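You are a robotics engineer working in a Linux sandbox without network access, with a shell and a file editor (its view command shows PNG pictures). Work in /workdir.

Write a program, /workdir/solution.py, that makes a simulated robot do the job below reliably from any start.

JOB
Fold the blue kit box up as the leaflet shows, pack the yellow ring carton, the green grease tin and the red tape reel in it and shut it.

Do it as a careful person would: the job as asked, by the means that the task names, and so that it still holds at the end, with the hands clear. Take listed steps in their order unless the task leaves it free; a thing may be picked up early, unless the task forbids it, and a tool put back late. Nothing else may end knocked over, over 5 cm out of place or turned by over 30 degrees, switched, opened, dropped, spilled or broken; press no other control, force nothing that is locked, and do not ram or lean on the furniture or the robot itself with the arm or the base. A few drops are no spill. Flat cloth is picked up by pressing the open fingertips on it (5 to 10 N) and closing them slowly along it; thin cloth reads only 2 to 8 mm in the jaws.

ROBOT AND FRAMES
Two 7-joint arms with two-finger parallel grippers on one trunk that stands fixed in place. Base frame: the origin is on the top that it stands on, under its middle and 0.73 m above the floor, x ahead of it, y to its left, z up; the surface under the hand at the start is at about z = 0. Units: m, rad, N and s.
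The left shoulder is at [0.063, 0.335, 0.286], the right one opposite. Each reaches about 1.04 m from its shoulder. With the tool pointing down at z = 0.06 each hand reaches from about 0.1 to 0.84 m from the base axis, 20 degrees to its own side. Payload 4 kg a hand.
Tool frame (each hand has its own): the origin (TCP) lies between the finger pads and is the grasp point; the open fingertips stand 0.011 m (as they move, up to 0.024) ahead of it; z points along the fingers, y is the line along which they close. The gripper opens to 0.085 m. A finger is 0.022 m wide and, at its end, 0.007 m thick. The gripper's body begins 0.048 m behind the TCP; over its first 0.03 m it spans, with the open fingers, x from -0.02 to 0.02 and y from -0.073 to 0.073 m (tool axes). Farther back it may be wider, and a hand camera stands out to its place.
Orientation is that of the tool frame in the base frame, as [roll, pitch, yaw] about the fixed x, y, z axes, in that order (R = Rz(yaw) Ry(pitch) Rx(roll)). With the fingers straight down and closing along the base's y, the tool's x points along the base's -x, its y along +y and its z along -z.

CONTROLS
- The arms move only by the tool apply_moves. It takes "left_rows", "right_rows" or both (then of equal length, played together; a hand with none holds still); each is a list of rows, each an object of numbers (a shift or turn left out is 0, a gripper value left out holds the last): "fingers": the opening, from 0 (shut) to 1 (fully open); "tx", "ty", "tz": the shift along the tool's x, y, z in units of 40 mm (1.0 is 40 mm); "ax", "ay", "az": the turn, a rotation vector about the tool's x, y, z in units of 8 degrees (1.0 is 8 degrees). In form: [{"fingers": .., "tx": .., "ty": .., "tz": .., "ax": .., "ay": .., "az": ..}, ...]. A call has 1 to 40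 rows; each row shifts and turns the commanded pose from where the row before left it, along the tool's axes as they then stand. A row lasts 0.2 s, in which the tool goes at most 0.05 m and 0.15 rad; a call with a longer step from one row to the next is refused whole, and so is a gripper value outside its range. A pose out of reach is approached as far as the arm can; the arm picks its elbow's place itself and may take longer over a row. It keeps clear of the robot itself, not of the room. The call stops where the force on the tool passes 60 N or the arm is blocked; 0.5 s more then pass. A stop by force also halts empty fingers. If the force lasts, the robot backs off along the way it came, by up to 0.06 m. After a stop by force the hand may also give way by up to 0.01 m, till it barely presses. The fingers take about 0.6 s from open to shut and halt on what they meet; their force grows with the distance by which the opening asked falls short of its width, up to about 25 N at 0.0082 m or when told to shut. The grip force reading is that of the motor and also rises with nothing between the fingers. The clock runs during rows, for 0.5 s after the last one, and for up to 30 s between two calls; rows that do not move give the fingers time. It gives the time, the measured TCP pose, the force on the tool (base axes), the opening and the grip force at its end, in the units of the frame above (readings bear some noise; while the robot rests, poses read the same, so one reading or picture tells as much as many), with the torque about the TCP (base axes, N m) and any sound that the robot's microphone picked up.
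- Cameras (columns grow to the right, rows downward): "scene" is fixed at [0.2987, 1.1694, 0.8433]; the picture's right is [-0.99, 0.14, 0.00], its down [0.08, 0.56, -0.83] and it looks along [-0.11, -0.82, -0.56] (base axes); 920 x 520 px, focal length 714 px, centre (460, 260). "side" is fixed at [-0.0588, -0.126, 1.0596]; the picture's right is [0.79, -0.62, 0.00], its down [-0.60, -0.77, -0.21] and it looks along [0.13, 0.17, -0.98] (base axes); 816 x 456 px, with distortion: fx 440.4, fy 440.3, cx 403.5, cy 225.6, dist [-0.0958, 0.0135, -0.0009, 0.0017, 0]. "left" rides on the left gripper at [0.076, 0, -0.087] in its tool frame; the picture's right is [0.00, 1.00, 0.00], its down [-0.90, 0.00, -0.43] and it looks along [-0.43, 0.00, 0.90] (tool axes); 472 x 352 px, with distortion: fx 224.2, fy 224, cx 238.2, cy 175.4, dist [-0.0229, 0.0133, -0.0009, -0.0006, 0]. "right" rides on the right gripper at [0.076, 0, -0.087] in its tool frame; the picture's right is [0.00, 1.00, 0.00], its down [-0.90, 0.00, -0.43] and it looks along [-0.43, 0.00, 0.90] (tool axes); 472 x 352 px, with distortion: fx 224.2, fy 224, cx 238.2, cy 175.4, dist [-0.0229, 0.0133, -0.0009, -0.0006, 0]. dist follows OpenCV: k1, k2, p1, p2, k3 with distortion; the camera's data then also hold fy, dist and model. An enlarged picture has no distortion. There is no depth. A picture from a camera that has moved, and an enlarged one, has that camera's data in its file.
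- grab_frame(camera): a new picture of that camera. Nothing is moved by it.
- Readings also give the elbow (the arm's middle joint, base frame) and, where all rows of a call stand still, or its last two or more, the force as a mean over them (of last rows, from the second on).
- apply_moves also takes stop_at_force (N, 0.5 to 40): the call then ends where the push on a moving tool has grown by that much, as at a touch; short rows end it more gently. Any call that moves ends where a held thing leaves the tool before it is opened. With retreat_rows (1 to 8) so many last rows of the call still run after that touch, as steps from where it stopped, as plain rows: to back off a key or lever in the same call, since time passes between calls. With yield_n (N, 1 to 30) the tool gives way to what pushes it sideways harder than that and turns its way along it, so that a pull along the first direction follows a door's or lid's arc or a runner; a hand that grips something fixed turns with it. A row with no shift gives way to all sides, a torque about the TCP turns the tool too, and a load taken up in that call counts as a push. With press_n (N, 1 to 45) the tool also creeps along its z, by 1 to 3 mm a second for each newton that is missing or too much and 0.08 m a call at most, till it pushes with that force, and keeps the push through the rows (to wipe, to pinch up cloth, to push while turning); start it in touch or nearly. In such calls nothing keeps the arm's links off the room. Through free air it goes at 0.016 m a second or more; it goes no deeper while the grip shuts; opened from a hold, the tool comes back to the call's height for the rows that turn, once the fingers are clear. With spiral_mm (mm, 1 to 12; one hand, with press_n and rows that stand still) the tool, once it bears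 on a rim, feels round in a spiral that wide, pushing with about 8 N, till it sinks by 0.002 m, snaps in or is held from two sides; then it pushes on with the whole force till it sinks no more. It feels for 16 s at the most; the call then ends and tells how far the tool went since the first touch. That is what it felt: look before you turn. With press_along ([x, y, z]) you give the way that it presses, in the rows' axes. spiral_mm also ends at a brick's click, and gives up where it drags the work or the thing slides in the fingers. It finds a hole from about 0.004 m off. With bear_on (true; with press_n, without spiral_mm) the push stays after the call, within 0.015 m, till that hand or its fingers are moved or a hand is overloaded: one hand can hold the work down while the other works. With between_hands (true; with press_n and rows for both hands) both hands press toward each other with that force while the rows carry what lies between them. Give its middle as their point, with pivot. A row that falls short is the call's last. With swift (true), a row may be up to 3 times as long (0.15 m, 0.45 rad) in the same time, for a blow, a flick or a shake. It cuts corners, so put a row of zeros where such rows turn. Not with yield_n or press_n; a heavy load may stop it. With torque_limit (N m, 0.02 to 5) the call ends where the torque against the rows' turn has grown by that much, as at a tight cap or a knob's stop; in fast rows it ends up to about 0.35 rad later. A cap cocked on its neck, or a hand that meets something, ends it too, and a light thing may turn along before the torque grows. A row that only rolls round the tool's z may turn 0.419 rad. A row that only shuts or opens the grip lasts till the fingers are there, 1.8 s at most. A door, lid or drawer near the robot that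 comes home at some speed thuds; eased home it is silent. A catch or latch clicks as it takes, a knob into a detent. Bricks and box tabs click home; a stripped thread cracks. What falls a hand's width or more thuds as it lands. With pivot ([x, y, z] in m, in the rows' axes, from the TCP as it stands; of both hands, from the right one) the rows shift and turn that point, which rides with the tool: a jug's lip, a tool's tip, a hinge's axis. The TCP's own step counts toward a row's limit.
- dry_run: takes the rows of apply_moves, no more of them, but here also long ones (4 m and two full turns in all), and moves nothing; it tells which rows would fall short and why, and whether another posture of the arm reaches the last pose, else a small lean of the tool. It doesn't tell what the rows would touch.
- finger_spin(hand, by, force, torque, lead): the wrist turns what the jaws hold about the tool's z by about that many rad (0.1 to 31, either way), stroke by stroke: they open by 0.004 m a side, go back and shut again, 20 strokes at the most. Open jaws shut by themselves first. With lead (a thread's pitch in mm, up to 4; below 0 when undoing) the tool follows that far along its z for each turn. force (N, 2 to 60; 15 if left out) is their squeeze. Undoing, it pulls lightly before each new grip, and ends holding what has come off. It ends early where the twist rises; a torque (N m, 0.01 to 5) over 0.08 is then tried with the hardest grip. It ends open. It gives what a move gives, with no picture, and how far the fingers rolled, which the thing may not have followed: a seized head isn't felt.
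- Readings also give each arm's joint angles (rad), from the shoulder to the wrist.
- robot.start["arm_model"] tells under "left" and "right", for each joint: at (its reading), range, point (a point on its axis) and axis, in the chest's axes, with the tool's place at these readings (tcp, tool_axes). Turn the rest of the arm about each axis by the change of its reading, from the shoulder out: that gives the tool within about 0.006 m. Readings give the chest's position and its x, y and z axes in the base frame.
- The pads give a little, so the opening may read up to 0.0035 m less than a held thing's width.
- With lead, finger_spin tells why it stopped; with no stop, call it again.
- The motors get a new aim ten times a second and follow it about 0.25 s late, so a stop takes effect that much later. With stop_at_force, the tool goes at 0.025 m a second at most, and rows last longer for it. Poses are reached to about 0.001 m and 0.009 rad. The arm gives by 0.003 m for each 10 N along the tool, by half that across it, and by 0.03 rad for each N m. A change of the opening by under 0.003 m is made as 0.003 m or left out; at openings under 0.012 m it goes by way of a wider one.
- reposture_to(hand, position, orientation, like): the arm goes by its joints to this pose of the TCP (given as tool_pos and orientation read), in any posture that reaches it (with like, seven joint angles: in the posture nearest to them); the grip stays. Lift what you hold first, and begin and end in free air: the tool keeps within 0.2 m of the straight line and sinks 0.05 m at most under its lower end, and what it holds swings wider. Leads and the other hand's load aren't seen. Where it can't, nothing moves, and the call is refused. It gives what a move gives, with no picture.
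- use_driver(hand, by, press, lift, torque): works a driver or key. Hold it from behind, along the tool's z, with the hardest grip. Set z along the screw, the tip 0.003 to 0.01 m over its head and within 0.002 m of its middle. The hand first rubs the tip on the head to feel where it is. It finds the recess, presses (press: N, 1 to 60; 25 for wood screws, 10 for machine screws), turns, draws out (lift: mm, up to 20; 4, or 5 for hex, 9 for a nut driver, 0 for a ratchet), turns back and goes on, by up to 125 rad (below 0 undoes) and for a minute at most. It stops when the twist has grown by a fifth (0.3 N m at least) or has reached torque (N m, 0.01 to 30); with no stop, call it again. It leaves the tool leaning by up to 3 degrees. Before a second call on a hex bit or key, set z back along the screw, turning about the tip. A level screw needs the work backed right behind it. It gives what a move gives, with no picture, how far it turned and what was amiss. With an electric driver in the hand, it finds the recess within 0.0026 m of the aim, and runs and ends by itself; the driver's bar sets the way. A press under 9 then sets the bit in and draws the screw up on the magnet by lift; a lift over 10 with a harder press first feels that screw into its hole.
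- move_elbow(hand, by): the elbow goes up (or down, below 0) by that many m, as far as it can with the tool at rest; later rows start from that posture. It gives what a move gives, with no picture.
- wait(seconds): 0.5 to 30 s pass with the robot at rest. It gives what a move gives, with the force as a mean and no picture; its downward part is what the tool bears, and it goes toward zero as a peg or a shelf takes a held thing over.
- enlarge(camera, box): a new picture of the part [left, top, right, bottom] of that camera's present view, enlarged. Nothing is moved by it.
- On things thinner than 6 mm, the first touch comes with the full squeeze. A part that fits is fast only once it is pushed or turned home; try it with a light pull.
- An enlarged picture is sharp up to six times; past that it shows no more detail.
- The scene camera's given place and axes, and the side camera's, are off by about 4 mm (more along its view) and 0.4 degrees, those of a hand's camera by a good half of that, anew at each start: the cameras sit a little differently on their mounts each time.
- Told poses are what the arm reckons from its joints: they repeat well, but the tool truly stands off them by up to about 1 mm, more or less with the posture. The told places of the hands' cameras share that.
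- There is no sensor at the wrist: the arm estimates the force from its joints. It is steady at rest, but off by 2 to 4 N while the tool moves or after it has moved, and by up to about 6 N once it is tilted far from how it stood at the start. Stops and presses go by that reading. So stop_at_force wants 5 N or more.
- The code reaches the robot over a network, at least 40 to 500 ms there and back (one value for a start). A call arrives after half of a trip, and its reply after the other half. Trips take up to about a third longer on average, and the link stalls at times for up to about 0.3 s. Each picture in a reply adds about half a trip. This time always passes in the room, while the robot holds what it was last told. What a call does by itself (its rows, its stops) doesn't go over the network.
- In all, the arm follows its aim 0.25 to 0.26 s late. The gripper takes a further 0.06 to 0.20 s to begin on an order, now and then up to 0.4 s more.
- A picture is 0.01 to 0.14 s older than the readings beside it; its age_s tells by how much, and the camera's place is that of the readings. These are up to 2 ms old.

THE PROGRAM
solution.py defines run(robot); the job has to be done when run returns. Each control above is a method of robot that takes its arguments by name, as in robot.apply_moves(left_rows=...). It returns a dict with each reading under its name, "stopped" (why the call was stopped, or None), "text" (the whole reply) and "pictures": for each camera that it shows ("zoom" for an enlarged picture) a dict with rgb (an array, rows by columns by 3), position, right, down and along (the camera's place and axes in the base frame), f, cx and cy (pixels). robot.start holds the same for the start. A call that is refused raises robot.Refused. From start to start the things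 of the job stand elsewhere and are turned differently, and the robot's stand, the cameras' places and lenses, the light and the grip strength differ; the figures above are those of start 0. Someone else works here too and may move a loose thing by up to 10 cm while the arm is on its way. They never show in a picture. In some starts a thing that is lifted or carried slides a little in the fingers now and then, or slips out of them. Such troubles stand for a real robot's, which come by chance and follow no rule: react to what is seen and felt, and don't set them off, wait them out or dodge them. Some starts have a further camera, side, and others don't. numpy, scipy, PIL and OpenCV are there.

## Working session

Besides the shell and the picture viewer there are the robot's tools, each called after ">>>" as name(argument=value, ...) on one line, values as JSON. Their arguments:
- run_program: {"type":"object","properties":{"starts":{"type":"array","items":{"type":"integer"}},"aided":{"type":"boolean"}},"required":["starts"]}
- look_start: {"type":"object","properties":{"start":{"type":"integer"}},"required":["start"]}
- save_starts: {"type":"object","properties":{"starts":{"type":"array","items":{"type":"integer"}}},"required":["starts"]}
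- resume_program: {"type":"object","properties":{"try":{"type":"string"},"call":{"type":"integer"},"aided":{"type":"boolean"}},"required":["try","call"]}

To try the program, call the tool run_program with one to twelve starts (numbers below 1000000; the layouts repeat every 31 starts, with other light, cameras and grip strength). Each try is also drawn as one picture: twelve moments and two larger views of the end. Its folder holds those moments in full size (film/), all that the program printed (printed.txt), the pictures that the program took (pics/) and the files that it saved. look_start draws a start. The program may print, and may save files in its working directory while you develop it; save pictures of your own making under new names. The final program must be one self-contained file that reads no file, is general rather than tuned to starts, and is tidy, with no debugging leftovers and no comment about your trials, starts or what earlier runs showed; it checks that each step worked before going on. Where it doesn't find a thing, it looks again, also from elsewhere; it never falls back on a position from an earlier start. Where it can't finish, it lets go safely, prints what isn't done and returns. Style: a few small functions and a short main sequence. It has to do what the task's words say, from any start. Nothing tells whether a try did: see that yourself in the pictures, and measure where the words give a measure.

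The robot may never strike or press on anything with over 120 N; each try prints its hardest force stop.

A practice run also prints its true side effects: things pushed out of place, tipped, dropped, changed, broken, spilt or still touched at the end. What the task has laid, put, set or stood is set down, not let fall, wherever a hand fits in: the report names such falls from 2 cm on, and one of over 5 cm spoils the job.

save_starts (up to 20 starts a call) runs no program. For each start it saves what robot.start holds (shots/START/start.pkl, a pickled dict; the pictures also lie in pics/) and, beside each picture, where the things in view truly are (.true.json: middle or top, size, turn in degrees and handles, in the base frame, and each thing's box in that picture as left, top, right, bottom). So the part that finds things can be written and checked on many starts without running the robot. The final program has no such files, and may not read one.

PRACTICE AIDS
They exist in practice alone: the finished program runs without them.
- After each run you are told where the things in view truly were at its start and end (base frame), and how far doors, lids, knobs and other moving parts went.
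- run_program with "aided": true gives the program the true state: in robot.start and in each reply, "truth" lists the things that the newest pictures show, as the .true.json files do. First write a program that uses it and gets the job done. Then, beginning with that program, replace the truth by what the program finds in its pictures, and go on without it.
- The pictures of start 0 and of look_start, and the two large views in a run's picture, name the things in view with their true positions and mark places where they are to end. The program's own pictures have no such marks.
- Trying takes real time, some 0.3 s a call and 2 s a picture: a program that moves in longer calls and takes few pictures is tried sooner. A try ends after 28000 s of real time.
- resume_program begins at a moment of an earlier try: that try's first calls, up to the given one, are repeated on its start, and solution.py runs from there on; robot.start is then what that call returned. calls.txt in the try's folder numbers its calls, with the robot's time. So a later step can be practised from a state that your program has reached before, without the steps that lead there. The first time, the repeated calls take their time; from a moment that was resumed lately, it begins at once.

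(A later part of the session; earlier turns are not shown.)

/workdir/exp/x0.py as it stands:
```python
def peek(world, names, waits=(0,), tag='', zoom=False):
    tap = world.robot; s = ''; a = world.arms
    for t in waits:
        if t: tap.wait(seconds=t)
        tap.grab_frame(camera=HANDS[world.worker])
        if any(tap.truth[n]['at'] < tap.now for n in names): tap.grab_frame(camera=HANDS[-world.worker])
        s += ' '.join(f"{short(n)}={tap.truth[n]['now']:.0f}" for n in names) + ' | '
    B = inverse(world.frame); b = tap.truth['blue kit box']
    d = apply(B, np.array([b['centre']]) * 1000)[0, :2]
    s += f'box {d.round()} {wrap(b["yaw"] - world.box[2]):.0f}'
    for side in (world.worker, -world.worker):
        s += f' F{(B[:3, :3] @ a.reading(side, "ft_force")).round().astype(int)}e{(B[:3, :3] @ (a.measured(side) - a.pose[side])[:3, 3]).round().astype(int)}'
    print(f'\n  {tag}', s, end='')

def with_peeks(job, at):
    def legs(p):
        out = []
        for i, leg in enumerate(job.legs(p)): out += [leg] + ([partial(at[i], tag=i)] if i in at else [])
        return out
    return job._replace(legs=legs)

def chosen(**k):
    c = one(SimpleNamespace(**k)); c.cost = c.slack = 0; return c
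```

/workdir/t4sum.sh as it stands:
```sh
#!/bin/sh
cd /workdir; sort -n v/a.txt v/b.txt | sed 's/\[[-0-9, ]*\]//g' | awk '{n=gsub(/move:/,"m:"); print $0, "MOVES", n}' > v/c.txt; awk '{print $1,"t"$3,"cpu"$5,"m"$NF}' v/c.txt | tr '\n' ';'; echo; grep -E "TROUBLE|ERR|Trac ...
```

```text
[24] move R1/17 [31] ls L7/14>89   [50] move L5/13 [60] rs L9/15>90   [77] rfe L8/15 ! rs 83/90;>88,90   [91] rbe L9/15>84,91   [105] lbe R9/9>86,89   [117] lfe L19/3>92,89   [133] fw L12/14>89,93,86  clicks2 [156] move L2/20 [165] llw R4/6>97   [183] move L1/26 [190] rlw L8/12>98   [208] move L1/20 [215] lf R2/14 Trouble: the edge has slipped off the pad
[241] lf R3/14>56   [259] move L16/15 [266] move R5/16 [275] bw R3/15>25,0   *leaflet moved 362* [288] pack carton L3/15 [306] pack tin L5/10 [322] pack reel L5/13 [337] move R1/15 [346] shut L7/13 ! lf 70/86; The box is folded, packed and shut.
end 721s cpu 78

start 173: the program ran to its end; ended at 757 s after 397 calls; force stops 1, the hardest at 60 N; side effects: none; picture: runs/123_start173/film.png
truly, at the start (base frame, m): blue kit box middle [0.28, -0.336, 0.002], turned -170.0 degrees; yellow ring carton middle [0.125, -0.051, 0.009], turned -124.0 degrees; blue kit box inside top [0.28, -0.338, 0.003], turned -170.0 degrees; green grease tin middle [0.418, -0.666, 0.009], turned 174.0 degrees; red tape reel middle [0.543, -0.485, 0.009], turned 46.0 degrees; leaflet middle [0.498, -0.115, 0.133], turned -52.0 degrees; blue kit box left lid wing middle [0.404, -0.518, 0.002], turned to 0.0 degrees (shut 90.0, open 0.0); blue kit box lid flap middle [0.329, -0.621, 0.002], turned to 0.0 degrees (shut 90.0, open 0.0); blue kit box lid middle [0.313, -0.531, 0.002], turned to 0.0 degrees (shut 90.0,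 open 0.0); blue kit box left back ear middle [0.396, -0.418, 0.002], turned to 0.0 degrees (shut 90.0, open 0.0); blue kit box left front ear middle [0.361, -0.218, 0.002], turned to 0.0 degrees (shut 90.0, open 0.0); blue kit box inner wall middle [0.254, -0.192, 0.002], turned to 0.0 degrees (shut 90.0, open 0.0); blue kit box back wall middle [0.297, -0.436, 0.002], turned to -0.0 degrees (shut 90.0, open 0.0); blue kit box wall top middle [0.258, -0.214, 0.002], turned to 0.0 degrees (shut 90.0, open 0.0); blue kit box right lid wing middle [0.223, -0.549, 0.002], turned to 0.0 degrees (shut 90.0, open 0.0); blue kit box front wall middle [0.262, -0.237, 0.002], turned to -0.0 degrees (shut 90.0, open 0.0)
truly, at the end (base frame, m): blue kit box middle [0.301, -0.317, 0.002], turned -136.0 degrees; yellow ring carton middle [0.329, -0.347, 0.012], turned 44.0 degrees; blue kit box inside top [0.302, -0.318, 0.003], turned -136.0 degrees; green grease tin middle [0.3, -0.285, 0.012], turned -46.0 degrees; red tape reel middle [0.253, -0.326, 0.012], turned 29.0 degrees; blue kit box right back ear middle [0.313, -0.415, 0.021], turned to 89.3 degrees (shut 90.0, open 0.0); blue kit box back wall middle [0.358, -0.377, 0.021], turned to 86.8 degrees (shut 90.0, open 0.0); blue kit box left back ear middle [0.398, -0.333, 0.021], turned to 89.2 degrees (shut 90.0, open 0.0); blue kit box lid middle [0.306, -0.322, 0.04], turned to 93.7 degrees (shut 90.0, open 0.0)
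truly, parts that move: blue kit box left lid wing turns from 90 (shut) to 0 (open) degrees: 0 at the start, 0 to 164.4 on the way, 96.1 at the end; blue kit box lid flap turns from 90 (shut) to 0 (open) degrees: 0 at the start, 0 to 102.1 on the way, 85.5 at the end; blue kit box lid turns from 90 (shut) to 0 (open) degrees: 0 at the start, -0.5 to 93.7 on the way, 93.7 at the end; blue kit box left back ear turns from 90 (shut) to 0 (open) degrees: 0 at the start, -39.7 to 92.4 on the way, 89.2 at the end; blue kit box left front ear turns from 90 (shut) to 0 (open) degrees: 0 at the start, -39.7 to 91.2 on the way, 89.5 at the end; blue kit box inner wall turns from 90 (shut) to 0 (open) degrees: 0 at the start, 0 to 100.6 on the way, 85.5 at the end; blue kit box back wall turns from 90 (shut) to 0 (open) degrees: -0 at the start, -0.2 to 90.7 on the way, 86.8 at the end; blue kit box wall top turns from 90 (shut) to 0 (open) degrees: 0 at the start, 0 to 93.7 on the way, 93.5 at the end
[32] ls R9/13 <49 perform9 l[234,-316,30]F[1,2,1] r[376,-318,24]F[1,0,1]> Trouble: stopped in row 2 (left hand): the force on the tool passed its limit at 60 N (the readings are from after the 
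[59] ls R12/3>90 mv5  [83] set reel R4/26 [93] move L2/15 [100] rs R7/10>91   [117] lfe L2/16>86,92  >86,92   [139] rbe R4/17>87,91   [153] lbe R12/6>92,87   [169] rfe R13/6>84,91   [183] move R1/16 [192] fw L4/6>89,94,85  clicks2 [216] rlw R11/9>97   [236] move L3/8 [244] llw L5/5>96   [260] lf R5/14>57   [281] bw R4/15>24,-0   [296] set carton L19/2 [309] pack carton L1/17 [324] pack tin R8/7 [342] pack reel R11/7 [360] move L2/16 [370] shut L8/4 ! lf 70/86; ! lf 70/86; The box is folded, packed and shut.
end 756s cpu 67

start 174: the program ran to its end; ended at 891 s after 370 calls; force stops 1, the hardest at 60 N; side effects: none; picture: runs/123_start174/film.png
truly, at the start (base frame, m): blue kit box middle [0.081, -0.159, 0.002], turned -173.0 degrees; yellow ring carton middle [0.082, 0.14, 0.009], turned 101.0 degrees; blue kit box inside top [0.081, -0.16, 0.003], turned -173.0 degrees; green grease tin middle [0.24, -0.564, 0.009], turned -24.0 degrees; red tape reel middle [0.09, -0.592, 0.009], turned -161.0 degrees; blue kit box left front ear middle [0.169, -0.045, 0.002], turned to 0.0 degrees (shut 90.0, open 0.0); leaflet middle [0.458, -0.293, 0.133], turned -87.0 degrees; blue kit box left side middle [0.181, -0.147, 0.002], turned to 0.0 degrees (shut 90.0, open 0.0); blue kit box lid flap middle [0.115, -0.445, 0.002], turned to 0.0 degrees (shut 90.0, open 0.0); blue kit box left back ear middle [0.193, -0.246, 0.002], turned to 0.0 degrees (shut 90.0, open 0.0); blue kit box front wall middle [0.069, -0.058, 0.002], turned to -0.0 degrees (shut 90.0, open 0.0); blue kit box wall top middle [0.066, -0.035, 0.002], turned to 0.0 degrees (shut 90.0, open 0.0); blue kit box inner wall middle [0.064, -0.013, 0.002], turned to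 0.0 degrees (shut 90.0, open 0.0); blue kit box lid middle [0.104, -0.355, 0.002], turned to 0.0 degrees (shut 90.0, open 0.0); blue kit box left lid wing middle [0.196, -0.346, 0.002], turned to 0.0 degrees (shut 90.0, open 0.0)
truly, at the end (base frame, m): blue kit box middle [0.395, 0.203, 0.002], turned 163.0 degrees; yellow ring carton middle [0.383, 0.166, 0.012], turned -17.0 degrees; blue kit box inside top [0.394, 0.202, 0.003], turned 163.0 degrees; green grease tin middle [0.427, 0.218, 0.012], turned 173.0 degrees; leaflet middle [0.464, -0.294, 0.133], turned -88.0 degrees; leaflet middle [0.514, 0.68, 0.133], turned -90.0 degrees; white wheel adapter middle [0.295, 0.4, 0.03], turned -20.0 degrees
truly, parts that move: blue kit box left front ear turns from 90 (shut) to 0 (open) degrees: 0 at the start, -41.1 to 92.5 on the way, 89.5 at the end; blue kit box left side turns from 90 (shut) to 0 (open) degrees: 0 at the start, 0 to 149 on the way, 91.4 at the end; blue kit box lid flap turns from 90 (shut) to 0 (open) degrees: 0 at the start, 0 to 103.8 on the way, 86 at the end; blue kit box left back ear turns from 90 (shut) to 0 (open) degrees: 0 at the start, -41.1 to 90.1 on the way, 89.3 at the end; blue kit box front wall turns from 90 (shut) to 0 (open) degrees: -0 at the start, -0 to 90.8 on the way, 89.3 at the end; blue kit box wall top turns from 90 (shut) to 0 (open) degrees: 0 at the start, 0 to 94.2 on the way, 93.9 at the end; blue kit box inner wall turns from 90 (shut) to 0 (open) degrees: 0 at the start, 0 to 100 on the way, 85 at the end; blue kit box lid turns from 90 (shut) to 0 (open) degrees: 0 at the start, -0.7 to 93.1 on the way, 93.1 at the end
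[25] move L3/15 !LOST x 243/188,y -8/-44,yaw 167/181; [36] ls R13/2>91   [56] move L4/6 [65] rs L6/9>90   [83] rfe L6/11>90,90   [95] rbe L15/3>87,91   [109] move L2/26 [118] lfe L3/14>90,91   [132] lbe R8/2>89,91   [146] fw L4/8>89,94,85  clicks2 [167] llw R10/1>96   *leaflet moved 6* [189] rlw L13/0>98   [208] move L1/23 [215] lf L5/11>55   [235] bw L2/15>25,-0   [247] pack carton R2/15 [265] pack tin R4/14 [285] pack reel R8/2 <293 perform6 l[446,348,259]F[-1,0,-2] r[93,-588,32]F[2,0,5]>  *leaflet moved 975*Trouble: stopped in row 8 (right hand): the force on the tool passed its limit at 60 N (the readings are from after the
[319] pack reel R4/10 *leaflet moved 975* [335] move L1/16 [343] shut L6/13 The box is folded, packed and shut.
end 890s cpu 75

start 175: the program ran to its end; ended at 2004 s after 1149 calls; force stops 0; side effects: kit rings was dropped, not set down; yellow ring carton was let fall 15 cm into its place; picture: runs/123_start175/film.png
truly, at the start (base frame, m): blue kit box middle [0.339, -0.378, 0.002], turned 38.0 degrees; yellow ring carton middle [0.025, -0.197, 0.009], turned 168.0 degrees; blue kit box inside top [0.338, -0.377, 0.003], turned 38.0 degrees; green grease tin middle [0.485, -0.674, 0.009], turned 107.0 degrees; red tape reel middle [0.651, -0.416, 0.009], turned 98.0 degrees; leaflet middle [0.508, -0.1, 0.133], turned -42.0 degrees; blue kit box inner wall middle [0.43, -0.493, 0.002], turned to 0.0 degrees (shut 90.0, open 0.0); blue kit box wall top middle [0.416, -0.475, 0.002], turned to 0.0 degrees (shut 90.0, open 0.0); blue kit box front wall middle [0.402, -0.458, 0.002], turned to -0.0 degrees (shut 90.0, open 0.0); blue kit box right lid wing middle [0.288, -0.164, 0.002], turned to 0.0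 degrees (shut 90.0, open 0.0); blue kit box left front ear middle [0.324, -0.521, 0.002], turned to 0.0 degrees (shut 90.0, open 0.0); blue kit box right front ear middle [0.482, -0.396, 0.002], turned to 0.0 degrees (shut 90.0, open 0.0); blue kit box right back ear middle [0.356, -0.237, 0.002], turned to 0.0 degrees (shut 90.0, open 0.0); blue kit box left side middle [0.26, -0.441, 0.002], turned to 0.0 degrees (shut 90.0, open 0.0); blue kit box lid flap middle [0.161, -0.151, 0.002], turned to 0.0 degrees (shut 90.0, open 0.0); blue kit box lid middle [0.217, -0.223, 0.002], turned to 0.0 degrees (shut 90.0, open 0.0)
truly, at the end (base frame, m): blue kit box middle [0.371, -0.262, 0.002], turned 59.0 degrees; yellow ring carton middle [0.331, -0.135, 0.029], turned 38.0 degrees; blue kit box inside top [0.37, -0.261, 0.003], turned 59.0 degrees; green grease tin middle [0.485, -0.674, 0.009], turned 107.0 degrees; red tape reel middle [0.651, -0.416, 0.009], turned 98.0 degrees; blue kit box wall top middle [0.438, -0.303, 0.04], turned to 94.8 degrees (shut 90.0, open 0.0); blue kit box left side middle [0.329, -0.331, 0.021], turned to 90.2 degrees (shut 90.0, open 0.0); blue kit box left front ear middle [0.408, -0.352, 0.021], turned to 89.5 degrees (shut 90.0, open 0.0); blue kit box inner wall middle [0.435, -0.301, 0.021], turned to 84.1 degrees (shut 90.0, open 0.0); blue kit box front wall middle [0.441, -0.305, 0.021], turned to 89.3 degrees (shut 90.0, open 0.0); blue kit box left back ear middle [0.272, -0.27, 0.021], turned to 83.6 degrees (shut 90.0, open 0.0); blue kit box right front ear middle [0.468, -0.254, 0.021], turned to 89.5 degrees (shut 90.0, open 0.0); blue kit box left lid wing middle [0.175, -0.23, 0.063], turned to 98.0 degrees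 (shut 90.0, open 0.0); blue kit box right side middle [0.414, -0.192, 0.021], turned to 89.8 degrees (shut 90.0, open 0.0); blue kit box right back ear middle [0.335, -0.17, 0.021], turned to 88.1 degrees (shut 90.0, open 0.0); blue kit box back wall middle [0.287, -0.21, 0.01], turned to 24.0 degrees (shut 90.0, open 0.0)
truly, parts that move: blue kit box inner wall turns from 90 (shut) to 0 (open) degrees: 0 at the start, 0 to 100.9 on the way, 84.1 at the end; blue kit box wall top turns from 90 (shut) to 0 (open) degrees: 0 at the start, 0 to 95 on the way, 94.8 at the end; blue kit box front wall turns from 90 (shut) to 0 (open) degrees: -0 at the start, -0 to 90.8 on the way, 89.3 at the end; blue kit box right lid wing turns from 90 (shut) to 0 (open) degrees: 0 at the start, 0 to 167.5 on the way, 97.8 at the end; blue kit box left front ear turns from 90 (shut) to 0 (open) degrees: 0 at the start, -41.9 to 92.4 on the way, 89.5 at the end; blue kit box right front ear turns from 90 (shut) to 0 (open) degrees: 0 at the start, -40.2 to 94.2 on the way, 89.5 at the end; blue kit box right back ear turns from 90 (shut) to 0 (open) degrees: 0 at the start, -40.2 to 88.6 on the way, 88.1 at the end; blue kit box left side turns from 90 (shut) to 0 (open) degrees: 0 at the start, 0 to 148.5 on the way, 90.2 at the end
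NOSIDE [25] rs L6/10>89   [44] move L1/15 [51] ls R7/9>90   [70] lfe R3/15>90,91   [84] rbe L2/15>89,90  >89,90  >89,90   [106] rfe R10/2>94,87   [120] lbe R14/9>84,91   [138] fw R4/13>89,95,84  clicks2 [162] rlw L7/5>98   [183] move R1/15 [190] llw R7/5>98   [209] move R0/22 [216] lf L3/14>53   [233] move R1/15 [242] bw L4/11>27,0   [254] set carton R16/7 (drift 190 short 1 @256) Trouble: the ring carton is not in the fingers
 (drift 176 short 1 @271) (drift 120 short 1 @284)[290] pack carton R21/0 <299 cruise<travel<perform9 l[179,135,241]F[1,0,-1] r[326,-155,210]F[-1,0,0]> Trouble: stopped in row 1 (left hand): the arm was blocked (upper arm on something outside); the commanded pose is now 
[313] set carton R3/23 Trouble: the ring carton is not in the fingers
Trouble: the ring carton is not to be seen
Trouble: the ring carton is not to be seen
Trouble: the ring carton is not to be seen
 ! bw 1/24;Trouble: the ring carton is not to be seen
Trouble: the ring carton is not to be seen
Trouble: the ring carton is not to be seen
Trouble: the ring carton is not to be seen
Trouble: the ring carton is not to be seen
Trouble: the ring carton is not to be seen
Trouble: the ring carton is not to be seen
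Trouble: the ring carton is not to be seen
 ! llw 85/98;Trouble: the ring carton is not to be seen
Trouble: the ring carton is not to be seen
Trouble: the ring carton is not to be seen
Trouble: the ring carton is not to be seen
Trouble: the ring carton is not to be seen
Trouble: the ring carton is not to be seen
Gave up (could not set the ring carton aside). Not done: packing the ring carton, packing the grease tin, packing the tape reel, shutting the lid.
end 2004s cpu 132

start 176: the program ran to its end; ended at 784 s after 360 calls; force stops 0; side effects: none; picture: runs/123_start176/film.png
truly, at the start (base frame, m): blue kit box middle [0.183, -0.056, 0.002], turned 155.0 degrees; yellow ring carton middle [0.081, 0.204, 0.009], turned 135.0 degrees; blue kit box inside top [0.183, -0.058, 0.003], turned 155.0 degrees; green grease tin middle [0.228, -0.435, 0.009], turned -145.0 degrees; red tape reel middle [0.251, -0.334, 0.009], turned 126.0 degrees; leaflet middle [0.45, -0.182, 0.133], turned -101.0 degrees; blue kit box left front ear middle [0.318, -0.005, 0.002], turned to 0.0 degrees (shut 90.0, open 0.0); blue kit box left side middle [0.275, -0.098, 0.002], turned to 0.0 degrees (shut 90.0, open 0.0); blue kit box wall top middle [0.235, 0.057, 0.002], turned to 0.0 degrees (shut 90.0, open 0.0); blue kit box front wall middle [0.226, 0.036, 0.002], turned to -0.0 degrees (shut 90.0, open 0.0); blue kit box inner wall middle [0.244, 0.077, 0.002], turned to 0.0 degrees (shut 90.0, open 0.0); blue kit box left back ear middle [0.233, -0.189, 0.002], turned to 0.0 degrees (shut 90.0, open 0.0); blue kit box right front ear middle [0.134, 0.079, 0.002], turned to 0.0 degrees (shut 90.0, open 0.0); blue kit box back wall middle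 [0.141, -0.148, 0.002], turned to -0.0 degrees (shut 90.0, open 0.0); blue kit box right side middle [0.091, -0.014, 0.002], turned to 0.0 degrees (shut 90.0, open 0.0); blue kit box left lid wing middle [0.183, -0.276, 0.002], turned to 0.0 degrees (shut 90.0, open 0.0)
truly, at the end (base frame, m): blue kit box middle [0.341, 0.268, 0.002], turned 166.0 degrees; yellow ring carton middle [0.331, 0.229, 0.012], turned 166.0 degrees; green grease tin middle [0.376, 0.284, 0.012], turned 114.0 degrees; blue kit box wall top middle [0.359, 0.344, 0.04], turned to 94.7 degrees (shut 90.0, open 0.0); white wheel adapter middle [0.295, 0.5, 0.03], turned -20.0 degrees; blue kit box lid flap middle [0.357, 0.336, 0.026], turned to 86.2 degrees (shut 90.0, open 0.0); blue kit box front wall middle [0.36, 0.347, 0.021], turned to 89.3 degrees (shut 90.0, open 0.0); leaflet middle [0.45, -0.182, 0.133], turned -101.0 degrees; blue kit box right front ear middle [0.304, 0.358, 0.021], turned to 89.5 degrees (shut 90.0, open 0.0); blue kit box inner wall middle [0.358, 0.341, 0.021], turned to 84.3 degrees (shut 90.0, open 0.0); blue kit box left front ear middle [0.415, 0.331, 0.021], turned to 89.5 degrees (shut 90.0, open 0.0); blue kit box lid middle [0.339, 0.261, 0.041], turned to 92.9 degrees (shut 90.0, open 0.0); blue kit box right lid wing middle [0.266, 0.282, 0.026], turned to 94.0 degrees (shut 90.0, open 0.0); blue kit box right side middle [0.261, 0.287, 0.021], turned to 90.3 degrees (shut 90.0, open 0.0); blue kit box left lid wing middle [0.412, 0.246, 0.026], turned to 97.2 degrees (shut 90.0, open 0.0); blue kit box left side middle [0.42, 0.249, 0.021], turned to 90.4 degrees (shut 90.0, open 0.0)
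truly, parts that move: blue kit box left front ear turns from 90 (shut) to 0 (open) degrees: 0 at the start, -35.3 to 90 on the way, 89.5 at the end; blue kit box left side turns from 90 (shut) to 0 (open) degrees: 0 at the start, 0 to 142.8 on the way, 90.4 at the end; blue kit box wall top turns from 90 (shut) to 0 (open) degrees: 0 at the start, 0 to 94.8 on the way, 94.7 at the end; blue kit box front wall turns from 90 (shut) to 0 (open) degrees: -0 at the start, -0.1 to 90.7 on the way, 89.3 at the end; blue kit box inner wall turns from 90 (shut) to 0 (open) degrees: 0 at the start, 0 to 101.8 on the way, 84.3 at the end; blue kit box left back ear turns from 90 (shut) to 0 (open) degrees: 0 at the start, -35.3 to 90.1 on the way, 89.3 at the end; blue kit box right front ear turns from 90 (shut) to 0 (open) degrees: 0 at the start, -41.2 to 92.5 on the way, 89.5 at the end; blue kit box back wall turns from 90 (shut) to 0 (open) degrees: -0 at the start, -0.2 to 90.7 on the way, 86.7 at the end
[24] ls L17/1>87   [45] move R22/10 [54] move L14/5 [62] rs R10/5>90   [82] lfe L5/7>90,88   [94] rbe R9/0>92,90   [107] rfe L16/11>90,90   [122] move R2/18 [132] lbe R2/15>87,88  >87,88   [151] fw L4/12>89,95,84  clicks2 [175] llw R9/2>97   [192] move R4/11 [200] rlw R4/9>94   [218] move L1/25 [226] lf R5/10>56   [246] move L1/15 [254] bw R2/15>26,-0   [266] pack carton R4/5 [282] pack tin R3/15 [302] pack reel L8/10 [321] move R2/15 [333] shut L6/13 ! lf 70/86; ! lf 70/86; The box is folded, packed and shut.
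end 784s cpu 70

start 177: the program ran to its end; ended at 747 s after 398 calls; force stops 0; side effects: none; picture: runs/123_start177/film.png
truly, at the start (base frame, m): blue kit box middle [0.297, -0.345, 0.002], turned -119.0 degrees; yellow ring carton middle [0.145, -0.091, 0.009], turned 44.0 degrees; blue kit box inside top [0.299, -0.345, 0.003], turned -119.0 degrees; green grease tin middle [0.583, -0.56, 0.009], turned -55.0 degrees; red tape reel middle [0.368, -0.583, 0.009], turned 169.0 degrees; leaflet middle [0.426, -0.052, 0.133], turned -55.0 degrees; blue kit box right lid wing middle [0.427, -0.523, 0.002], turned to 0.0 degrees (shut 90.0, open 0.0); blue kit box lid flap middle [0.549, -0.486, 0.002], turned to 0.0 degrees (shut 90.0, open 0.0); blue kit box lid middle [0.469, -0.441, 0.002], turned to 0.0 degrees (shut 90.0, open 0.0); blue kit box right back ear middle [0.335, -0.482, 0.002], turned to 0.0 degrees (shut 90.0, open 0.0); blue kit box back wall middle [0.386, -0.394, 0.002], turned to -0.0 degrees (shut 90.0, open 0.0); blue kit box left lid wing middle [0.516, -0.363, 0.002], turned to 0.0 degrees (shut 90.0, open 0.0); blue kit box left back ear middle [0.434, -0.306, 0.002], turned to 0.0 degrees (shut 90.0, open 0.0); blue kit box right side middle [0.248, -0.433, 0.002], turned to 0.0 degrees (shut 90.0, open 0.0); blue kit box left side middle [0.347, -0.256, 0.002], turned to 0.0 degrees (shut 90.0, open 0.0)
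truly, at the end (base frame, m): blue kit box middle [0.323, -0.312, 0.002], turned -135.0 degrees; yellow ring carton middle [0.353, -0.337, 0.012], turned -135.0 degrees; blue kit box inside top [0.325, -0.313, 0.003], turned -135.0 degrees; green grease tin middle [0.325, -0.278, 0.012], turned 44.0 degrees; red tape reel middle [0.282, -0.322, 0.012], turned -135.0 degrees; white wheel adapter middle [-0.074, 0.209, 0.03], turned 25.0 degrees
truly, parts that move: blue kit box right lid wing turns from 90 (shut) to 0 (open) degrees: 0 at the start, 0 to 167.6 on the way, 96.7 at the end; blue kit box lid flap turns from 90 (shut) to 0 (open) degrees: 0 at the start, 0 to 103.9 on the way, 86 at the end; blue kit box lid turns from 90 (shut) to 0 (open) degrees: 0 at the start, -0.4 to 93.1 on the way, 93.1 at the end; blue kit box right back ear turns from 90 (shut) to 0 (open) degrees: 0 at the start, -42 to 90.1 on the way, 89.2 at the end; blue kit box back wall turns from 90 (shut) to 0 (open) degrees: -0 at the start, -0.2 to 90.7 on the way, 86.8 at the end; blue kit box left lid wing turns from 90 (shut) to 0 (open) degrees: 0 at the start, 0 to 157.8 on the way, 93.8 at the end; blue kit box left back ear turns from 90 (shut) to 0 (open) degrees: 0 at the start, -40.5 to 91.1 on the way, 89.2 at the end; blue kit box right side turns from 90 (shut) to 0 (open) degrees: 0 at the start, 0 to 149.1 on the way, 89.8 at the end
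NOSIDE [22] ls L5/10>89   [41] rs R12/-0>91   [59] lfe L2/16>87,89   [71] rbe R4/7>90,91   [84] lbe R9/12>91,89   [98] move R2/15 [106] rfe R8/7>83,91  >83,91   [126] move L4/12 [135] fw L5/6>89,94,85  clicks2 [161] rlw R12/15>97   [182] llw R16/6>7   [206] llw R18/0>94   [230] lf R10/15>58   [250] bw R4/15 !LOST ; Trouble: the box is not as it was
[272] bw R5/15>21,6   [287] pack carton L6/12 Trouble: the ring carton is not in the fingers
[315] pack carton R4/8 [333] pack tin R4/8 ! rfe 80/90; ! rfe 78/90; [349] pack reel R4/14 ! rfe 77/90; ! rfe 77/90; [365] shut L6/14 ! rfe 80/90; ! rfe 80/90; ! lf 67/86,rfe 80/90;  (drift 123 short 1 @392)The box is folded, packed and shut.
end 747s cpu 60

start 178: the program ran to its end; ended at 859 s after 361 calls; force stops 0; side effects: none; picture: runs/123_start178/film.png
truly, at the start (base frame, m): blue kit box middle [0.25, -0.25, 0.002], turned -121.0 degrees; yellow ring carton middle [0.099, -0.049, 0.009], turned 67.0 degrees; blue kit box inside top [0.251, -0.251, 0.003], turned -121.0 degrees; green grease tin middle [0.6, -0.377, 0.009], turned -82.0 degrees; red tape reel middle [0.325, -0.593, 0.009], turned 67.0 degrees; leaflet middle [0.448, -0.094, 0.133], turned -34.0 degrees; blue kit box right lid wing middle [0.373, -0.433, 0.002], turned to 0.0 degrees (shut 90.0, open 0.0); blue kit box lid flap middle [0.496, -0.401, 0.002], turned to 0.0 degrees (shut 90.0, open 0.0); blue kit box right back ear middle [0.283, -0.389, 0.002], turned to 0.0 degrees (shut 90.0, open 0.0); blue kit box lid middle [0.418, -0.353, 0.002], turned to 0.0 degrees (shut 90.0, open 0.0); blue kit box left back ear middle [0.388, -0.217, 0.002], turned to 0.0 degrees (shut 90.0, open 0.0); blue kit box left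 lid wing middle [0.468, -0.276, 0.002], turned to 0.0 degrees (shut 90.0, open 0.0); blue kit box left side middle [0.303, -0.164, 0.002], turned to 0.0 degrees (shut 90.0, open 0.0); blue kit box back wall middle [0.336, -0.303, 0.002], turned to -0.0 degrees (shut 90.0, open 0.0)
truly, at the end (base frame, m): blue kit box middle [0.302, -0.324, 0.002], turned -139.0 degrees; yellow ring carton middle [0.322, -0.35, 0.012], turned -139.0 degrees; blue kit box inside top [0.304, -0.325, 0.003], turned -139.0 degrees; red tape reel middle [0.245, -0.326, 0.012], turned -131.0 degrees; blue kit box right back ear middle [0.31, -0.421, 0.02], turned to 89.4 degrees (shut 90.0, open 0.0); blue kit box back wall middle [0.357, -0.386, 0.021], turned to 86.8 degrees (shut 90.0, open 0.0); blue kit box right lid wing middle [0.247, -0.378, 0.025], turned to 89.6 degrees (shut 90.0, open 0.0); blue kit box right side middle [0.241, -0.377, 0.021], turned to 91.8 degrees (shut 90.0, open 0.0); blue kit box lid middle [0.307, -0.329, 0.04], turned to 93.9 degrees (shut 90.0, open 0.0)
truly, parts that move: blue kit box right lid wing turns from 90 (shut) to 0 (open) degrees: 0 at the start, 0 to 161.9 on the way, 89.6 at the end; blue kit box lid flap turns from 90 (shut) to 0 (open) degrees: 0 at the start, 0 to 102 on the way, 85.4 at the end; blue kit box right back ear turns from 90 (shut) to 0 (open) degrees: 0 at the start, -78.9 to 90.9 on the way, 89.4 at the end; blue kit box lid turns from 90 (shut) to 0 (open) degrees: 0 at the start, -0.5 to 93.9 on the way, 93.9 at the end; blue kit box left back ear turns from 90 (shut) to 0 (open) degrees: 0 at the start, -41.4 to 93.5 on the way, 89.3 at the end; blue kit box left lid wing turns from 90 (shut) to 0 (open) degrees: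 0 at the start, 0 to 160.2 on the way, 95.1 at the end; blue kit box left side turns from 90 (shut) to 0 (open) degrees: 0 at the start, 0 to 146.1 on the way, 89.9 at the end; blue kit box back wall turns from 90 (shut) to 0 (open) degrees: -0 at the start, -0.3 to 90.7 on the way, 86.8 at the end
NOSIDE [21] move L1/20 [28] ls L3/15>90   [45] move L1/15 [53] rs R10/3>91   [71] lfe L2/15>87,90   ! rs 39/91;>87,90   [90] rs R7/15 ! rs 39/91; ! x 329/333;>82   [107] lbe R6/15 ! x 330/333; ! x 331/334;>93,90   [121] rbe R5/17>91,92   [134] rfe R21/5>90,92 mv6  [148] move R2/17 [155] fw L3/13>89,94,85  clicks2 [180] rlw R9/14>90 mv6  [198] llw R16/4>17   [221] llw R19/0>95   [238] lf R11/16>58   [258] bw R4/15>22,7   [275] set carton L19/7 [286] pack carton L6/11 [301] pack tin R4/10 [316] pack reel R6/10 [333] shut L9/5 ! lf 57/85; The box is folded, packed and shut.
end 859s cpu 67
```

```bash
cd /workdir; ./t4sum.sh; cat > /tmp/w4.py <<'EOF'
import sys,pickle,glob
import numpy as np
for r,a,b in (('123_start175',250,315),('123_start168',292,315)):
    L=pickle.load(open(f'runs/{r}/log.pkl','rb'))
    print(r,[(d[0],*np.round(d[1]).astype(int).tolist()) for d in L['drift'] if a<d[0]<b])
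    for c in L['choices']:
        if a<=c[0]<b: print(c[0],c[2],{k:round(v) for k,v in c[3].items()},c[4][:3].round())
D=np.array([d[1] for f in glob.glob('runs/123_*/log.pkl') for d in pickle.load(open(f,'rb'))['drift']]).ravel()
print(len(D),np.percentile(D,[50,75,90,95,99]).round())
EOF
python /tmp/w4.py; sed -n '292,314p' runs/123_start168/calls.txt | tr '\n' ';'; echo; sed -n '290,322p' runs/123_start175/calls.txt | tr '\n' ';'; echo; sed -n '284,296p' runs/123_start174/calls.txt | tr '\n' ';'
```

```text
0 t495 cpu50 m4;1 t509 cpu40 m5;2 t503 cpu145 m6;3 t411 cpu17 m0;4 t480 cpu33 m4;5 t431 cpu20 m3;6 t460 cpu46 m5;7 t374 cpu30 m3;8 t495 cpu38 m6;9 t458 cpu31 m6;10 t554 cpu72 m7;11 t482 cpu31 m5;12 t403 cpu23 m2;13 t537 cpu47 m6;14 t472 cpu34 m3;15 t515 cpu34 m4;16 t426 cpu25 m2;17 t481 cpu33 m6;18 t483 cpu33 m4;19 t486 cpu38 m4;20 t473 cpu31 m5;21 t496 cpu58 m5;22 t418 cpu21 m2;23 t500 cpu44 m6;24 t347 cpu66 m4;25 t454 cpu35 m4;26 t113 cpu50 m4;27 t503 cpu45 m6;28 t473 cpu40 m5;29 t489 cpu40 m4;30 t528 cpu45 m6;
2 sim 503 cpu 145 ls:L18/-0 set:R4/17 m:L1/14 rs:L11/2 rfe:L3/15 set:L5/20 m:L5/11 lfe:L5/12 m:L4/10 lbe:R5/13 rbe:R19/1 fw:L7/6 m:L5/13 llw:R6/10 m:L2/14 rlw:L8/3 m:L2/14 lf:R5/7 bw:R2/11 pack:L1/18 pack:R3/15 pack:R5/8 TROUBLE no way was found to shut the lid MOVES 6
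7 sim 374 cpu 30 ls:L11/2 set:R3/32 m:R4/16 rs:R10/3 lfe:L3/15 rbe:R7/11 rfe:R6/15 m:R1/16 lbe:L4/13 m:L1/19 fw:L4/8 rlw:R12/6 llw:R15/3 lf:R10/14 bw:R1/17 pack:R19/7 TROUBLE no free way for the arms MOVES 3
24 sim 347 cpu 66 ls:L10/4 m:L1/21 rs:L8/3 rfe:L3/15 lfe:R15/0 m:R6/4 lbe:R6/6 m:L3/12 rbe:R5/10 fw:L5/7 llw:R9/3 m:R1/21 rlw:R5/10 lf:R13/-0 bw:R4/9 TROUBLE no way was found to pack the ring carton MOVES 4
26 sim 113 cpu 50 rs:L10/9 set:R8/15 m:L11/10 m:L26/0 m:L13/5 m:L22/1 TROUBLE no way was found to fold the left side MOVES 4
123_start175 [(255, 14, 39), (256, 10, 190), (258, 14, 2), (259, 5, 97), (269, 13, 75), (271, 29, 176), (273, 52, 64), (282, 7, 54), (284, 10, 120), (286, 48, 35), (291, 11, 53), (297, 40, 36), (298, 16, 27), (304, 91, 103), (307, 1, 19), (308, 16, 40), (309, 41, 18), (314, 36, 107)]
254 set the ring carton aside {'side': -1, 'grip_yaw': 0, 'put_yaw': 71, 'lean': 38, 'skew': 13, 'x': 478, 'y': -477, 'x-1': 213, 'y-1': -138, 'z-1': 201, 'yaw-1': 20, 'lean-1': -1, 'sway-1': 13} [ 371. -262.   58.]
290 pack the ring carton {'side': -1, 'grip_yaw': 0, 'put_yaw': 0, 'lean': 33, 'skew': 0, 'x': -6, 'y': 36, 'x-1': 280, 'y-1': 23, 'z-1': 236, 'yaw-1': -169, 'lean-1': -3, 'sway-1': 1} [ 372. -261.   58.]
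313 set the ring carton aside {'side': -1, 'grip_yaw': 0, 'put_yaw': 199, 'lean': 2, 'skew': 1, 'x': 436, 'y': -502, 'x-1': 307, 'y-1': -143, 'z-1': 206, 'yaw-1': 74, 'lean-1': 24, 'sway-1': -13} [ 371. -261.   59.]
123_start168 [(293, 16, 31), (294, 12, 7), (295, 5, 49), (297, 37, 1), (302, 556, 55), (305, 538, 76), (308, 11, 16)]
292 pack the grease tin {'side': -1, 'grip_yaw': 12, 'put_yaw': 50, 'lean': 13, 'skew': 0, 'x': -27, 'y': -21, 'x-1': 192, 'y-1': 193, 'z-1': 235, 'yaw-1': 190, 'lean-1': 15, 'sway-1': 11} [462. 269. 135.]
314 pack the tape reel {'side': -1, 'grip_yaw': -118, 'put_yaw': -100, 'lean': 17, 'skew': 0, 'x': 35, 'y': -24, 'x-1': 403, 'y-1': 348, 'z-1': 309, 'yaw-1': -14, 'lean-1': -7, 'sway-1': -2} [463. 269. 135.]
2300 [20. 37. 54. 65. 91.]
292 629.1 s grab_frame;293 633.3 s apply_moves;294 636.4 s apply_moves;295 639.6 s apply_moves;296 643.3 s reposture_to;297 645.7 s apply_moves;298 647.1 s apply_moves;299 647.2 s grab_frame;300 650.7 s apply_moves;301 652.3 s apply_moves;302 656.3 s apply_moves;303 670.8 s reposture_to;304 672.5 s reposture_to;305 675.4 s apply_moves;306 688.4 s reposture_to;307 690.5 s reposture_to;308 694.0 s apply_moves;309 694.1 s grab_frame;310 694.2 s grab_frame;311 697.0 s apply_moves;312 700.4 s apply_moves;313 700.5 s grab_frame;314 700.6 s grab_frame;
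290 636.0 s grab_frame;291 639.7 s apply_moves;292 641.3 s reposture_to;293 642.9 s apply_moves;294 643.2 s grab_frame;295 647.1 s apply_moves;296 648.9 s apply_moves;297 651.8 s apply_moves;298 654.2 s apply_moves;299 658.2 s apply_moves;300 660.1 s apply_moves;301 661.5 s apply_moves;302 661.8 s grab_frame;303 662.2 s grab_frame;304 667.5 s apply_moves;305 670.8 s reposture_to;306 674.6 s reposture_to;307 677.1 s apply_moves;308 679.5 s apply_moves;309 681.9 s apply_moves;310 682.1 s grab_frame;311 682.7 s grab_frame;312 683.2 s grab_frame;313 683.7 s grab_frame;314 689.8 s apply_moves;315 692.6 s reposture_to;316 695.0 s apply_moves;317 697.2 s reposture_to;318 698.4 s apply_moves;319 699.4 s apply_moves;320 702.2 s apply_moves;321 704.4 s apply_moves;322 705.8 s apply_moves;
284 688.1 s grab_frame;285 688.7 s grab_frame;286 692.6 s apply_moves;287 696.1 s apply_moves;288 698.9 s apply_moves;289 702.3 s reposture_to;290 705.0 s apply_moves;291 706.8 s apply_moves;292 707.2 s grab_frame;293 710.6 s apply_moves;294 713.0 s apply_moves;295 714.5 s apply_moves;296 715.0 s grab_frame;
```

```bash
cd /workdir && cat > /tmp/w5.py <<'EOF'
import sys,pickle,glob
import numpy as np
np.set_printoptions(precision=1,suppress=True)
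L=pickle.load(open(f'runs/123_start174/log.pkl','rb'))
for c in L['choices']:
    if c[0] in (285,319): print(c[0],c[2],{k:round(v) for k,v in c[3].items()},c[4][:3].round())
for k in L['looks']:
    if k['kind']=='item' and k['name']=='tape reel' and 680<L['pics'][k['pics'][0]]['time']<790: print(L['pics'][k['pics'][0]]['time'],k['reach'],k['ok'],k['prior'][:2,3],k['fit'][:2,3],k['true'] and k['true']['centre'])
L=pickle.load(open(f'runs/123_start173/log.pkl','rb'))
for c in L['choices'][:2]: print(c[0],c[2],{k:round(v) for k,v in c[3].items()},c[4][:3].round())
EOF
python /tmp/w5.py; ls runs/123_start174/pics | grep -E "^(29[0-9]|30[0-9])" | grep png | tr '\n' ' '; cat mont.py | head -20
```

```text
285 pack the tape reel {'side': -1, 'grip_yaw': 193, 'put_yaw': 126, 'lean': -13, 'skew': 0, 'x': 34, 'y': -26, 'x-1': 446, 'y-1': 348, 'z-1': 258, 'yaw-1': 11, 'lean-1': 1, 'sway-1': -8} [472. 126. 111.]
319 pack the tape reel {'side': -1, 'grip_yaw': -107, 'put_yaw': -104, 'lean': 14, 'skew': 0, 'x': 38, 'y': -23, 'x-1': 358, 'y-1': 238, 'z-1': 205, 'yaw-1': 84, 'lean-1': 24, 'sway-1': 2} [473. 126. 111.]
706.8 22 True [  91.8 -592.9] [  89.4 -593.6] [0.09, -0.592, 0.009]
735.2 130 False [  89.4 -593.6] [  89.4 -593.6] [0.102, -0.555, 0.009]
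735.2 160 False [  89.4 -593.6] [  89.4 -593.6] [0.102, -0.555, 0.009]
758.9 360 True [  89.4 -593.6] [ 101.6 -555.3] [0.102, -0.555, 0.009]
772.1 22 True [ 101.6 -555.3] [ 102.  -556.4] [0.102, -0.555, 0.009]
32 fold the left side {'side': -1, 'hold_x': 45, 'hold_y': -21, 'hold_yaw': -98, 'hold_lean': 29, 'hold_sway': -3, 'camera': -1, 'along': 8, 'roll': -11, 'rock': -1, 'squeeze': 6, 'sink': 2} [ 281. -336.  190.]
59 fold the left side {'side': -1, 'hold_x': 45, 'hold_y': -18, 'hold_yaw': 78, 'hold_lean': -27, 'hold_sway': -3, 'camera': 1, 'along': 1, 'roll': -7, 'rock': 1, 'squeeze': 6, 'sink': 2} [ 279. -341. -170.]
294_right.png 301_left.png 302_right.png 306_left.png 307_right.png import sys,glob
from PIL import Image,ImageDraw
# usage: mont.py out cols width files...
out,cols,w=sys.argv[1],int(sys.argv[2]),int(sys.argv[3]); fs=sys.argv[4:]
ims=[Image.open(f).convert('RGB') for f in fs]
h=max(int(i.height*w/i.width) for i in ims)
W=Image.new('RGB',(cols*w,h*((len(ims)+cols-1)//cols)))
for k,(i,f) in enumerate(zip(ims,fs)):
    i=i.resize((w,int(i.height*w/i.width)),Image.LANCZOS); ImageDraw.Draw(i).text((3,3),f.split('/')[-1][:-4],fill=(255,255,0)); W.paste(i,((k%cols)*w,(k//cols)*h))
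W.save(out)
```

```bash
cd /workdir && python mont.py v/m1.png 2 470 runs/123_start174/pics/294_right.png runs/123_start174/pics/301_left.png runs/123_start174/pics/302_right.png runs/123_start174/pics/307_right.png; ./mk2 exp/r1.py exp/x0.py exp/x6.py exp/z2.py
```

```text
(no output)
```

View /workdir/v/m1.png

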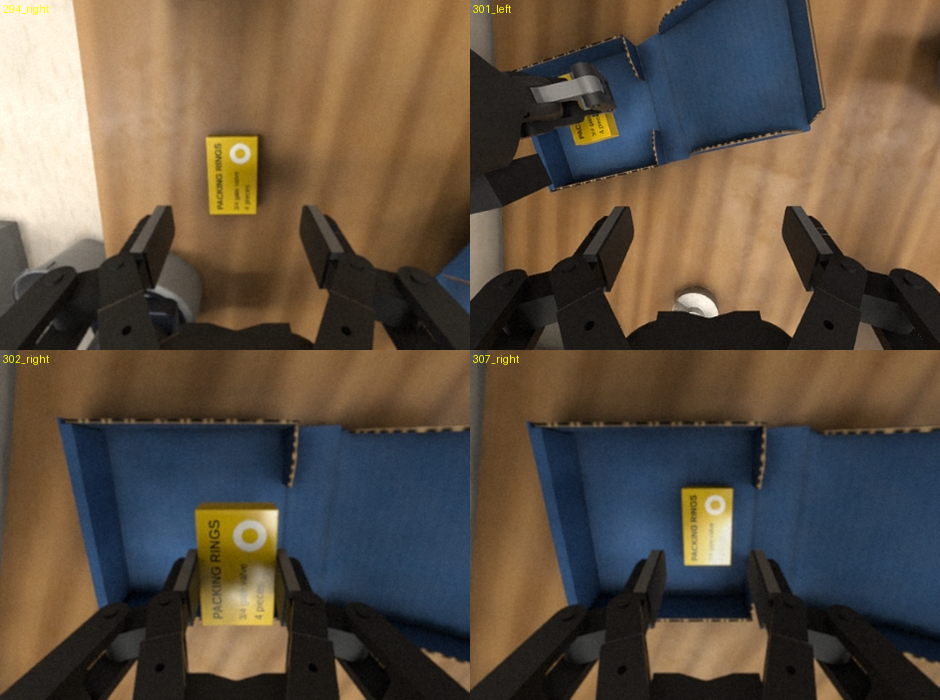

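>>> resume_program(try="123_start173", call=32, aided=true)

```text
start 173: the program ran to its end; ended at 98 s after 29 calls; force stops 0; side effects: none; picture: runs/124_start173/film.png
truly, at the start (base frame, m): blue kit box middle [0.28, -0.336, 0.002], turned -170.0 degrees; yellow ring carton middle [0.125, -0.051, 0.009], turned -124.0 degrees; blue kit box inside top [0.28, -0.338, 0.003], turned -170.0 degrees; green grease tin middle [0.418, -0.666, 0.009], turned 174.0 degrees; red tape reel middle [0.543, -0.485, 0.009], turned 46.0 degrees; leaflet middle [0.498, -0.115, 0.133], turned -52.0 degrees; blue kit box left lid wing middle [0.404, -0.518, 0.002], turned to 0.0 degrees (shut 90.0, open 0.0); blue kit box lid flap middle [0.329, -0.621, 0.002], turned to 0.0 degrees (shut 90.0, open 0.0); blue kit box lid middle [0.313, -0.531, 0.002], turned to 0.0 degrees (shut 90.0, open 0.0); blue kit box left back ear middle [0.396, -0.418, 0.002], turned to 0.0 degrees (shut 90.0, open 0.0); blue kit box left front ear middle [0.361, -0.218, 0.002], turned to 0.0 degrees (shut 90.0, open 0.0); blue kit box inner wall middle [0.254, -0.192, 0.002], turned to 0.0 degrees (shut 90.0, open 0.0); blue kit box back wall middle [0.297, -0.436, 0.002], turned to -0.0 degrees (shut 90.0, open 0.0); blue kit box wall top middle [0.258, -0.214, 0.002], turned to 0.0 degrees (shut 90.0, open 0.0); blue kit box right lid wing middle [0.223, -0.549, 0.002], turned to 0.0 degrees (shut 90.0, open 0.0); blue kit box front wall middle [0.262, -0.237, 0.002], turned to -0.0 degrees (shut 90.0, open 0.0)
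truly, at the end (base frame, m): blue kit box middle [0.276, -0.341, 0.002], turned -171.0 degrees; yellow ring carton middle [0.125, -0.051, 0.009], turned -124.0 degrees; blue kit box inside top [0.276, -0.343, 0.003], turned -171.0 degrees; green grease tin middle [0.418, -0.666, 0.009], turned 174.0 degrees; red tape reel middle [0.543, -0.485, 0.009], turned 46.0 degrees; blue kit box left side middle [0.357, -0.328, 0.021], turned to 89.9 degrees (shut 90.0, open 0.0); blue kit box left front ear middle [0.357, -0.23, 0.021], turned to -40.6 degrees (shut 90.0, open 0.0); blue kit box right side middle [0.176, -0.357, 0.002], turned to 0.1 degrees (shut 90.0, open 0.0); blue kit box front wall middle [0.26, -0.241, 0.002], turned to 0.1 degrees (shut 90.0, open 0.0); blue kit box left back ear middle [0.386, -0.419, 0.021], turned to -40.6 degrees (shut 90.0, open 0.0); blue kit box right front ear middle [0.16, -0.256, 0.002], turned to 0.0 degrees (shut 90.0, open 0.0); blue kit box wall top middle [0.256, -0.218, 0.002], turned to -0.0 degrees (shut 90.0, open 0.0); blue kit box inner wall middle [0.253, -0.196, 0.002], turned to -0.0 degrees (shut 90.0, open 0.0); blue kit box back wall middle [0.292, -0.441, 0.002], turned to 0.0 degrees (shut 90.0, open 0.0); blue kit box right back ear middle [0.193, -0.456, 0.002], turned to 0.1 degrees (shut 90.0, open 0.0); blue kit box left lid wing middle [0.399, -0.524, 0.002], turned to 0.0 degrees (shut 90.0, open 0.0)
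truly, parts that move: blue kit box left lid wing turns from 90 (shut) to 0 (open) degrees: 0 at the start, 0 to 0 on the way, 0 at the end; blue kit box lid flap turns from 90 (shut) to 0 (open) degrees: 0 at the start, 0 to 0 on the way, 0 at the end; blue kit box lid turns from 90 (shut) to 0 (open) degrees: 0 at the start, 0 to 0 on the way, 0 at the end; blue kit box left back ear turns from 90 (shut) to 0 (open) degrees: 0 at the start, -78.1 to 0 on the way, -40.6 at the end; blue kit box left front ear turns from 90 (shut) to 0 (open) degrees: 0 at the start, -78.1 to 0 on the way, -40.6 at the end; blue kit box inner wall turns from 90 (shut) to 0 (open) degrees: 0 at the start, 0 to 0 on the way, -0 at the end; blue kit box back wall turns from 90 (shut) to 0 (open) degrees: -0 at the start, -0 to 0.2 on the way, 0 at the end; blue kit box wall top turns from 90 (shut) to 0 (open) degrees: 0 at the start, 0 to 0 on the way, -0 at the end
[32] ls R0/0
  3  F[0 0 0]e[0 0 0]o45el2 F[-2  0  1]e[0 0 0]o0el8
  push -1 F[ 1 -2  8]e[0.1 0.8 5.6] F[ 1 -6 16]e[ 0.   1.1 11.4] F[  1 -10  25]e[-0.2  1.8 17.3] F[  2 -12  31]e[-0.3  2.3 22.3]
  5  F[-1  0  1]e[0 0 0]o45el1 F[ -1 -13  32]e[ 0  2 22]o0el23
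  push 1 F[-5  0  4]e[-3.9 -0.1  2.8] F[-12   0   2]e[-8.4  0.2  3.3] F[-13   0   2]e[-9.5  0.4  3.6]
  7  F[-13   1  -2]e[-8  2  1]o47el35 F[ 3 -9 31]e[ 2  5 22]o0el23
  8  F[-13   2   0]e[-10   3   2]o47el24 F[ 3 -7 29]e[ 3  6 22]o0el23
  10  F[-12  -1  13]e[-10   2   6]o47el24 F[ 3 -7 30]e[ 3  6 22]o0el23
  11  F[-9 -5 23]e[-8  0  9]o24el30 F[ 3 -7 30]e[ 3  6 22]o0el23
  13  F[-12  -6  24]e[-10   0   9]o26el30 F[ 3 -6 29]e[ 3  6 22]o0el23
  14  F[0 0 0]e[ 0  0 -1]o21el17 F[ 3 -6 30]e[ 3  6 22]o0el23
  15  F[ 0 -1 -2]e[0 0 0]o21el14 F[ 3 -6 30]e[ 3  6 22]o0el23
  16  F[ 1 -1 -2]e[ 0  0 -1]o21el14 F[-1  0  0]e[ 1  1 -1]o0el6
  17  F[ 0 -1 -2]e[ 0  0 -1]o21el14 F[-1  0  0]e[ 0  1 -1]o0el17>90   end 97s cpu 3
```

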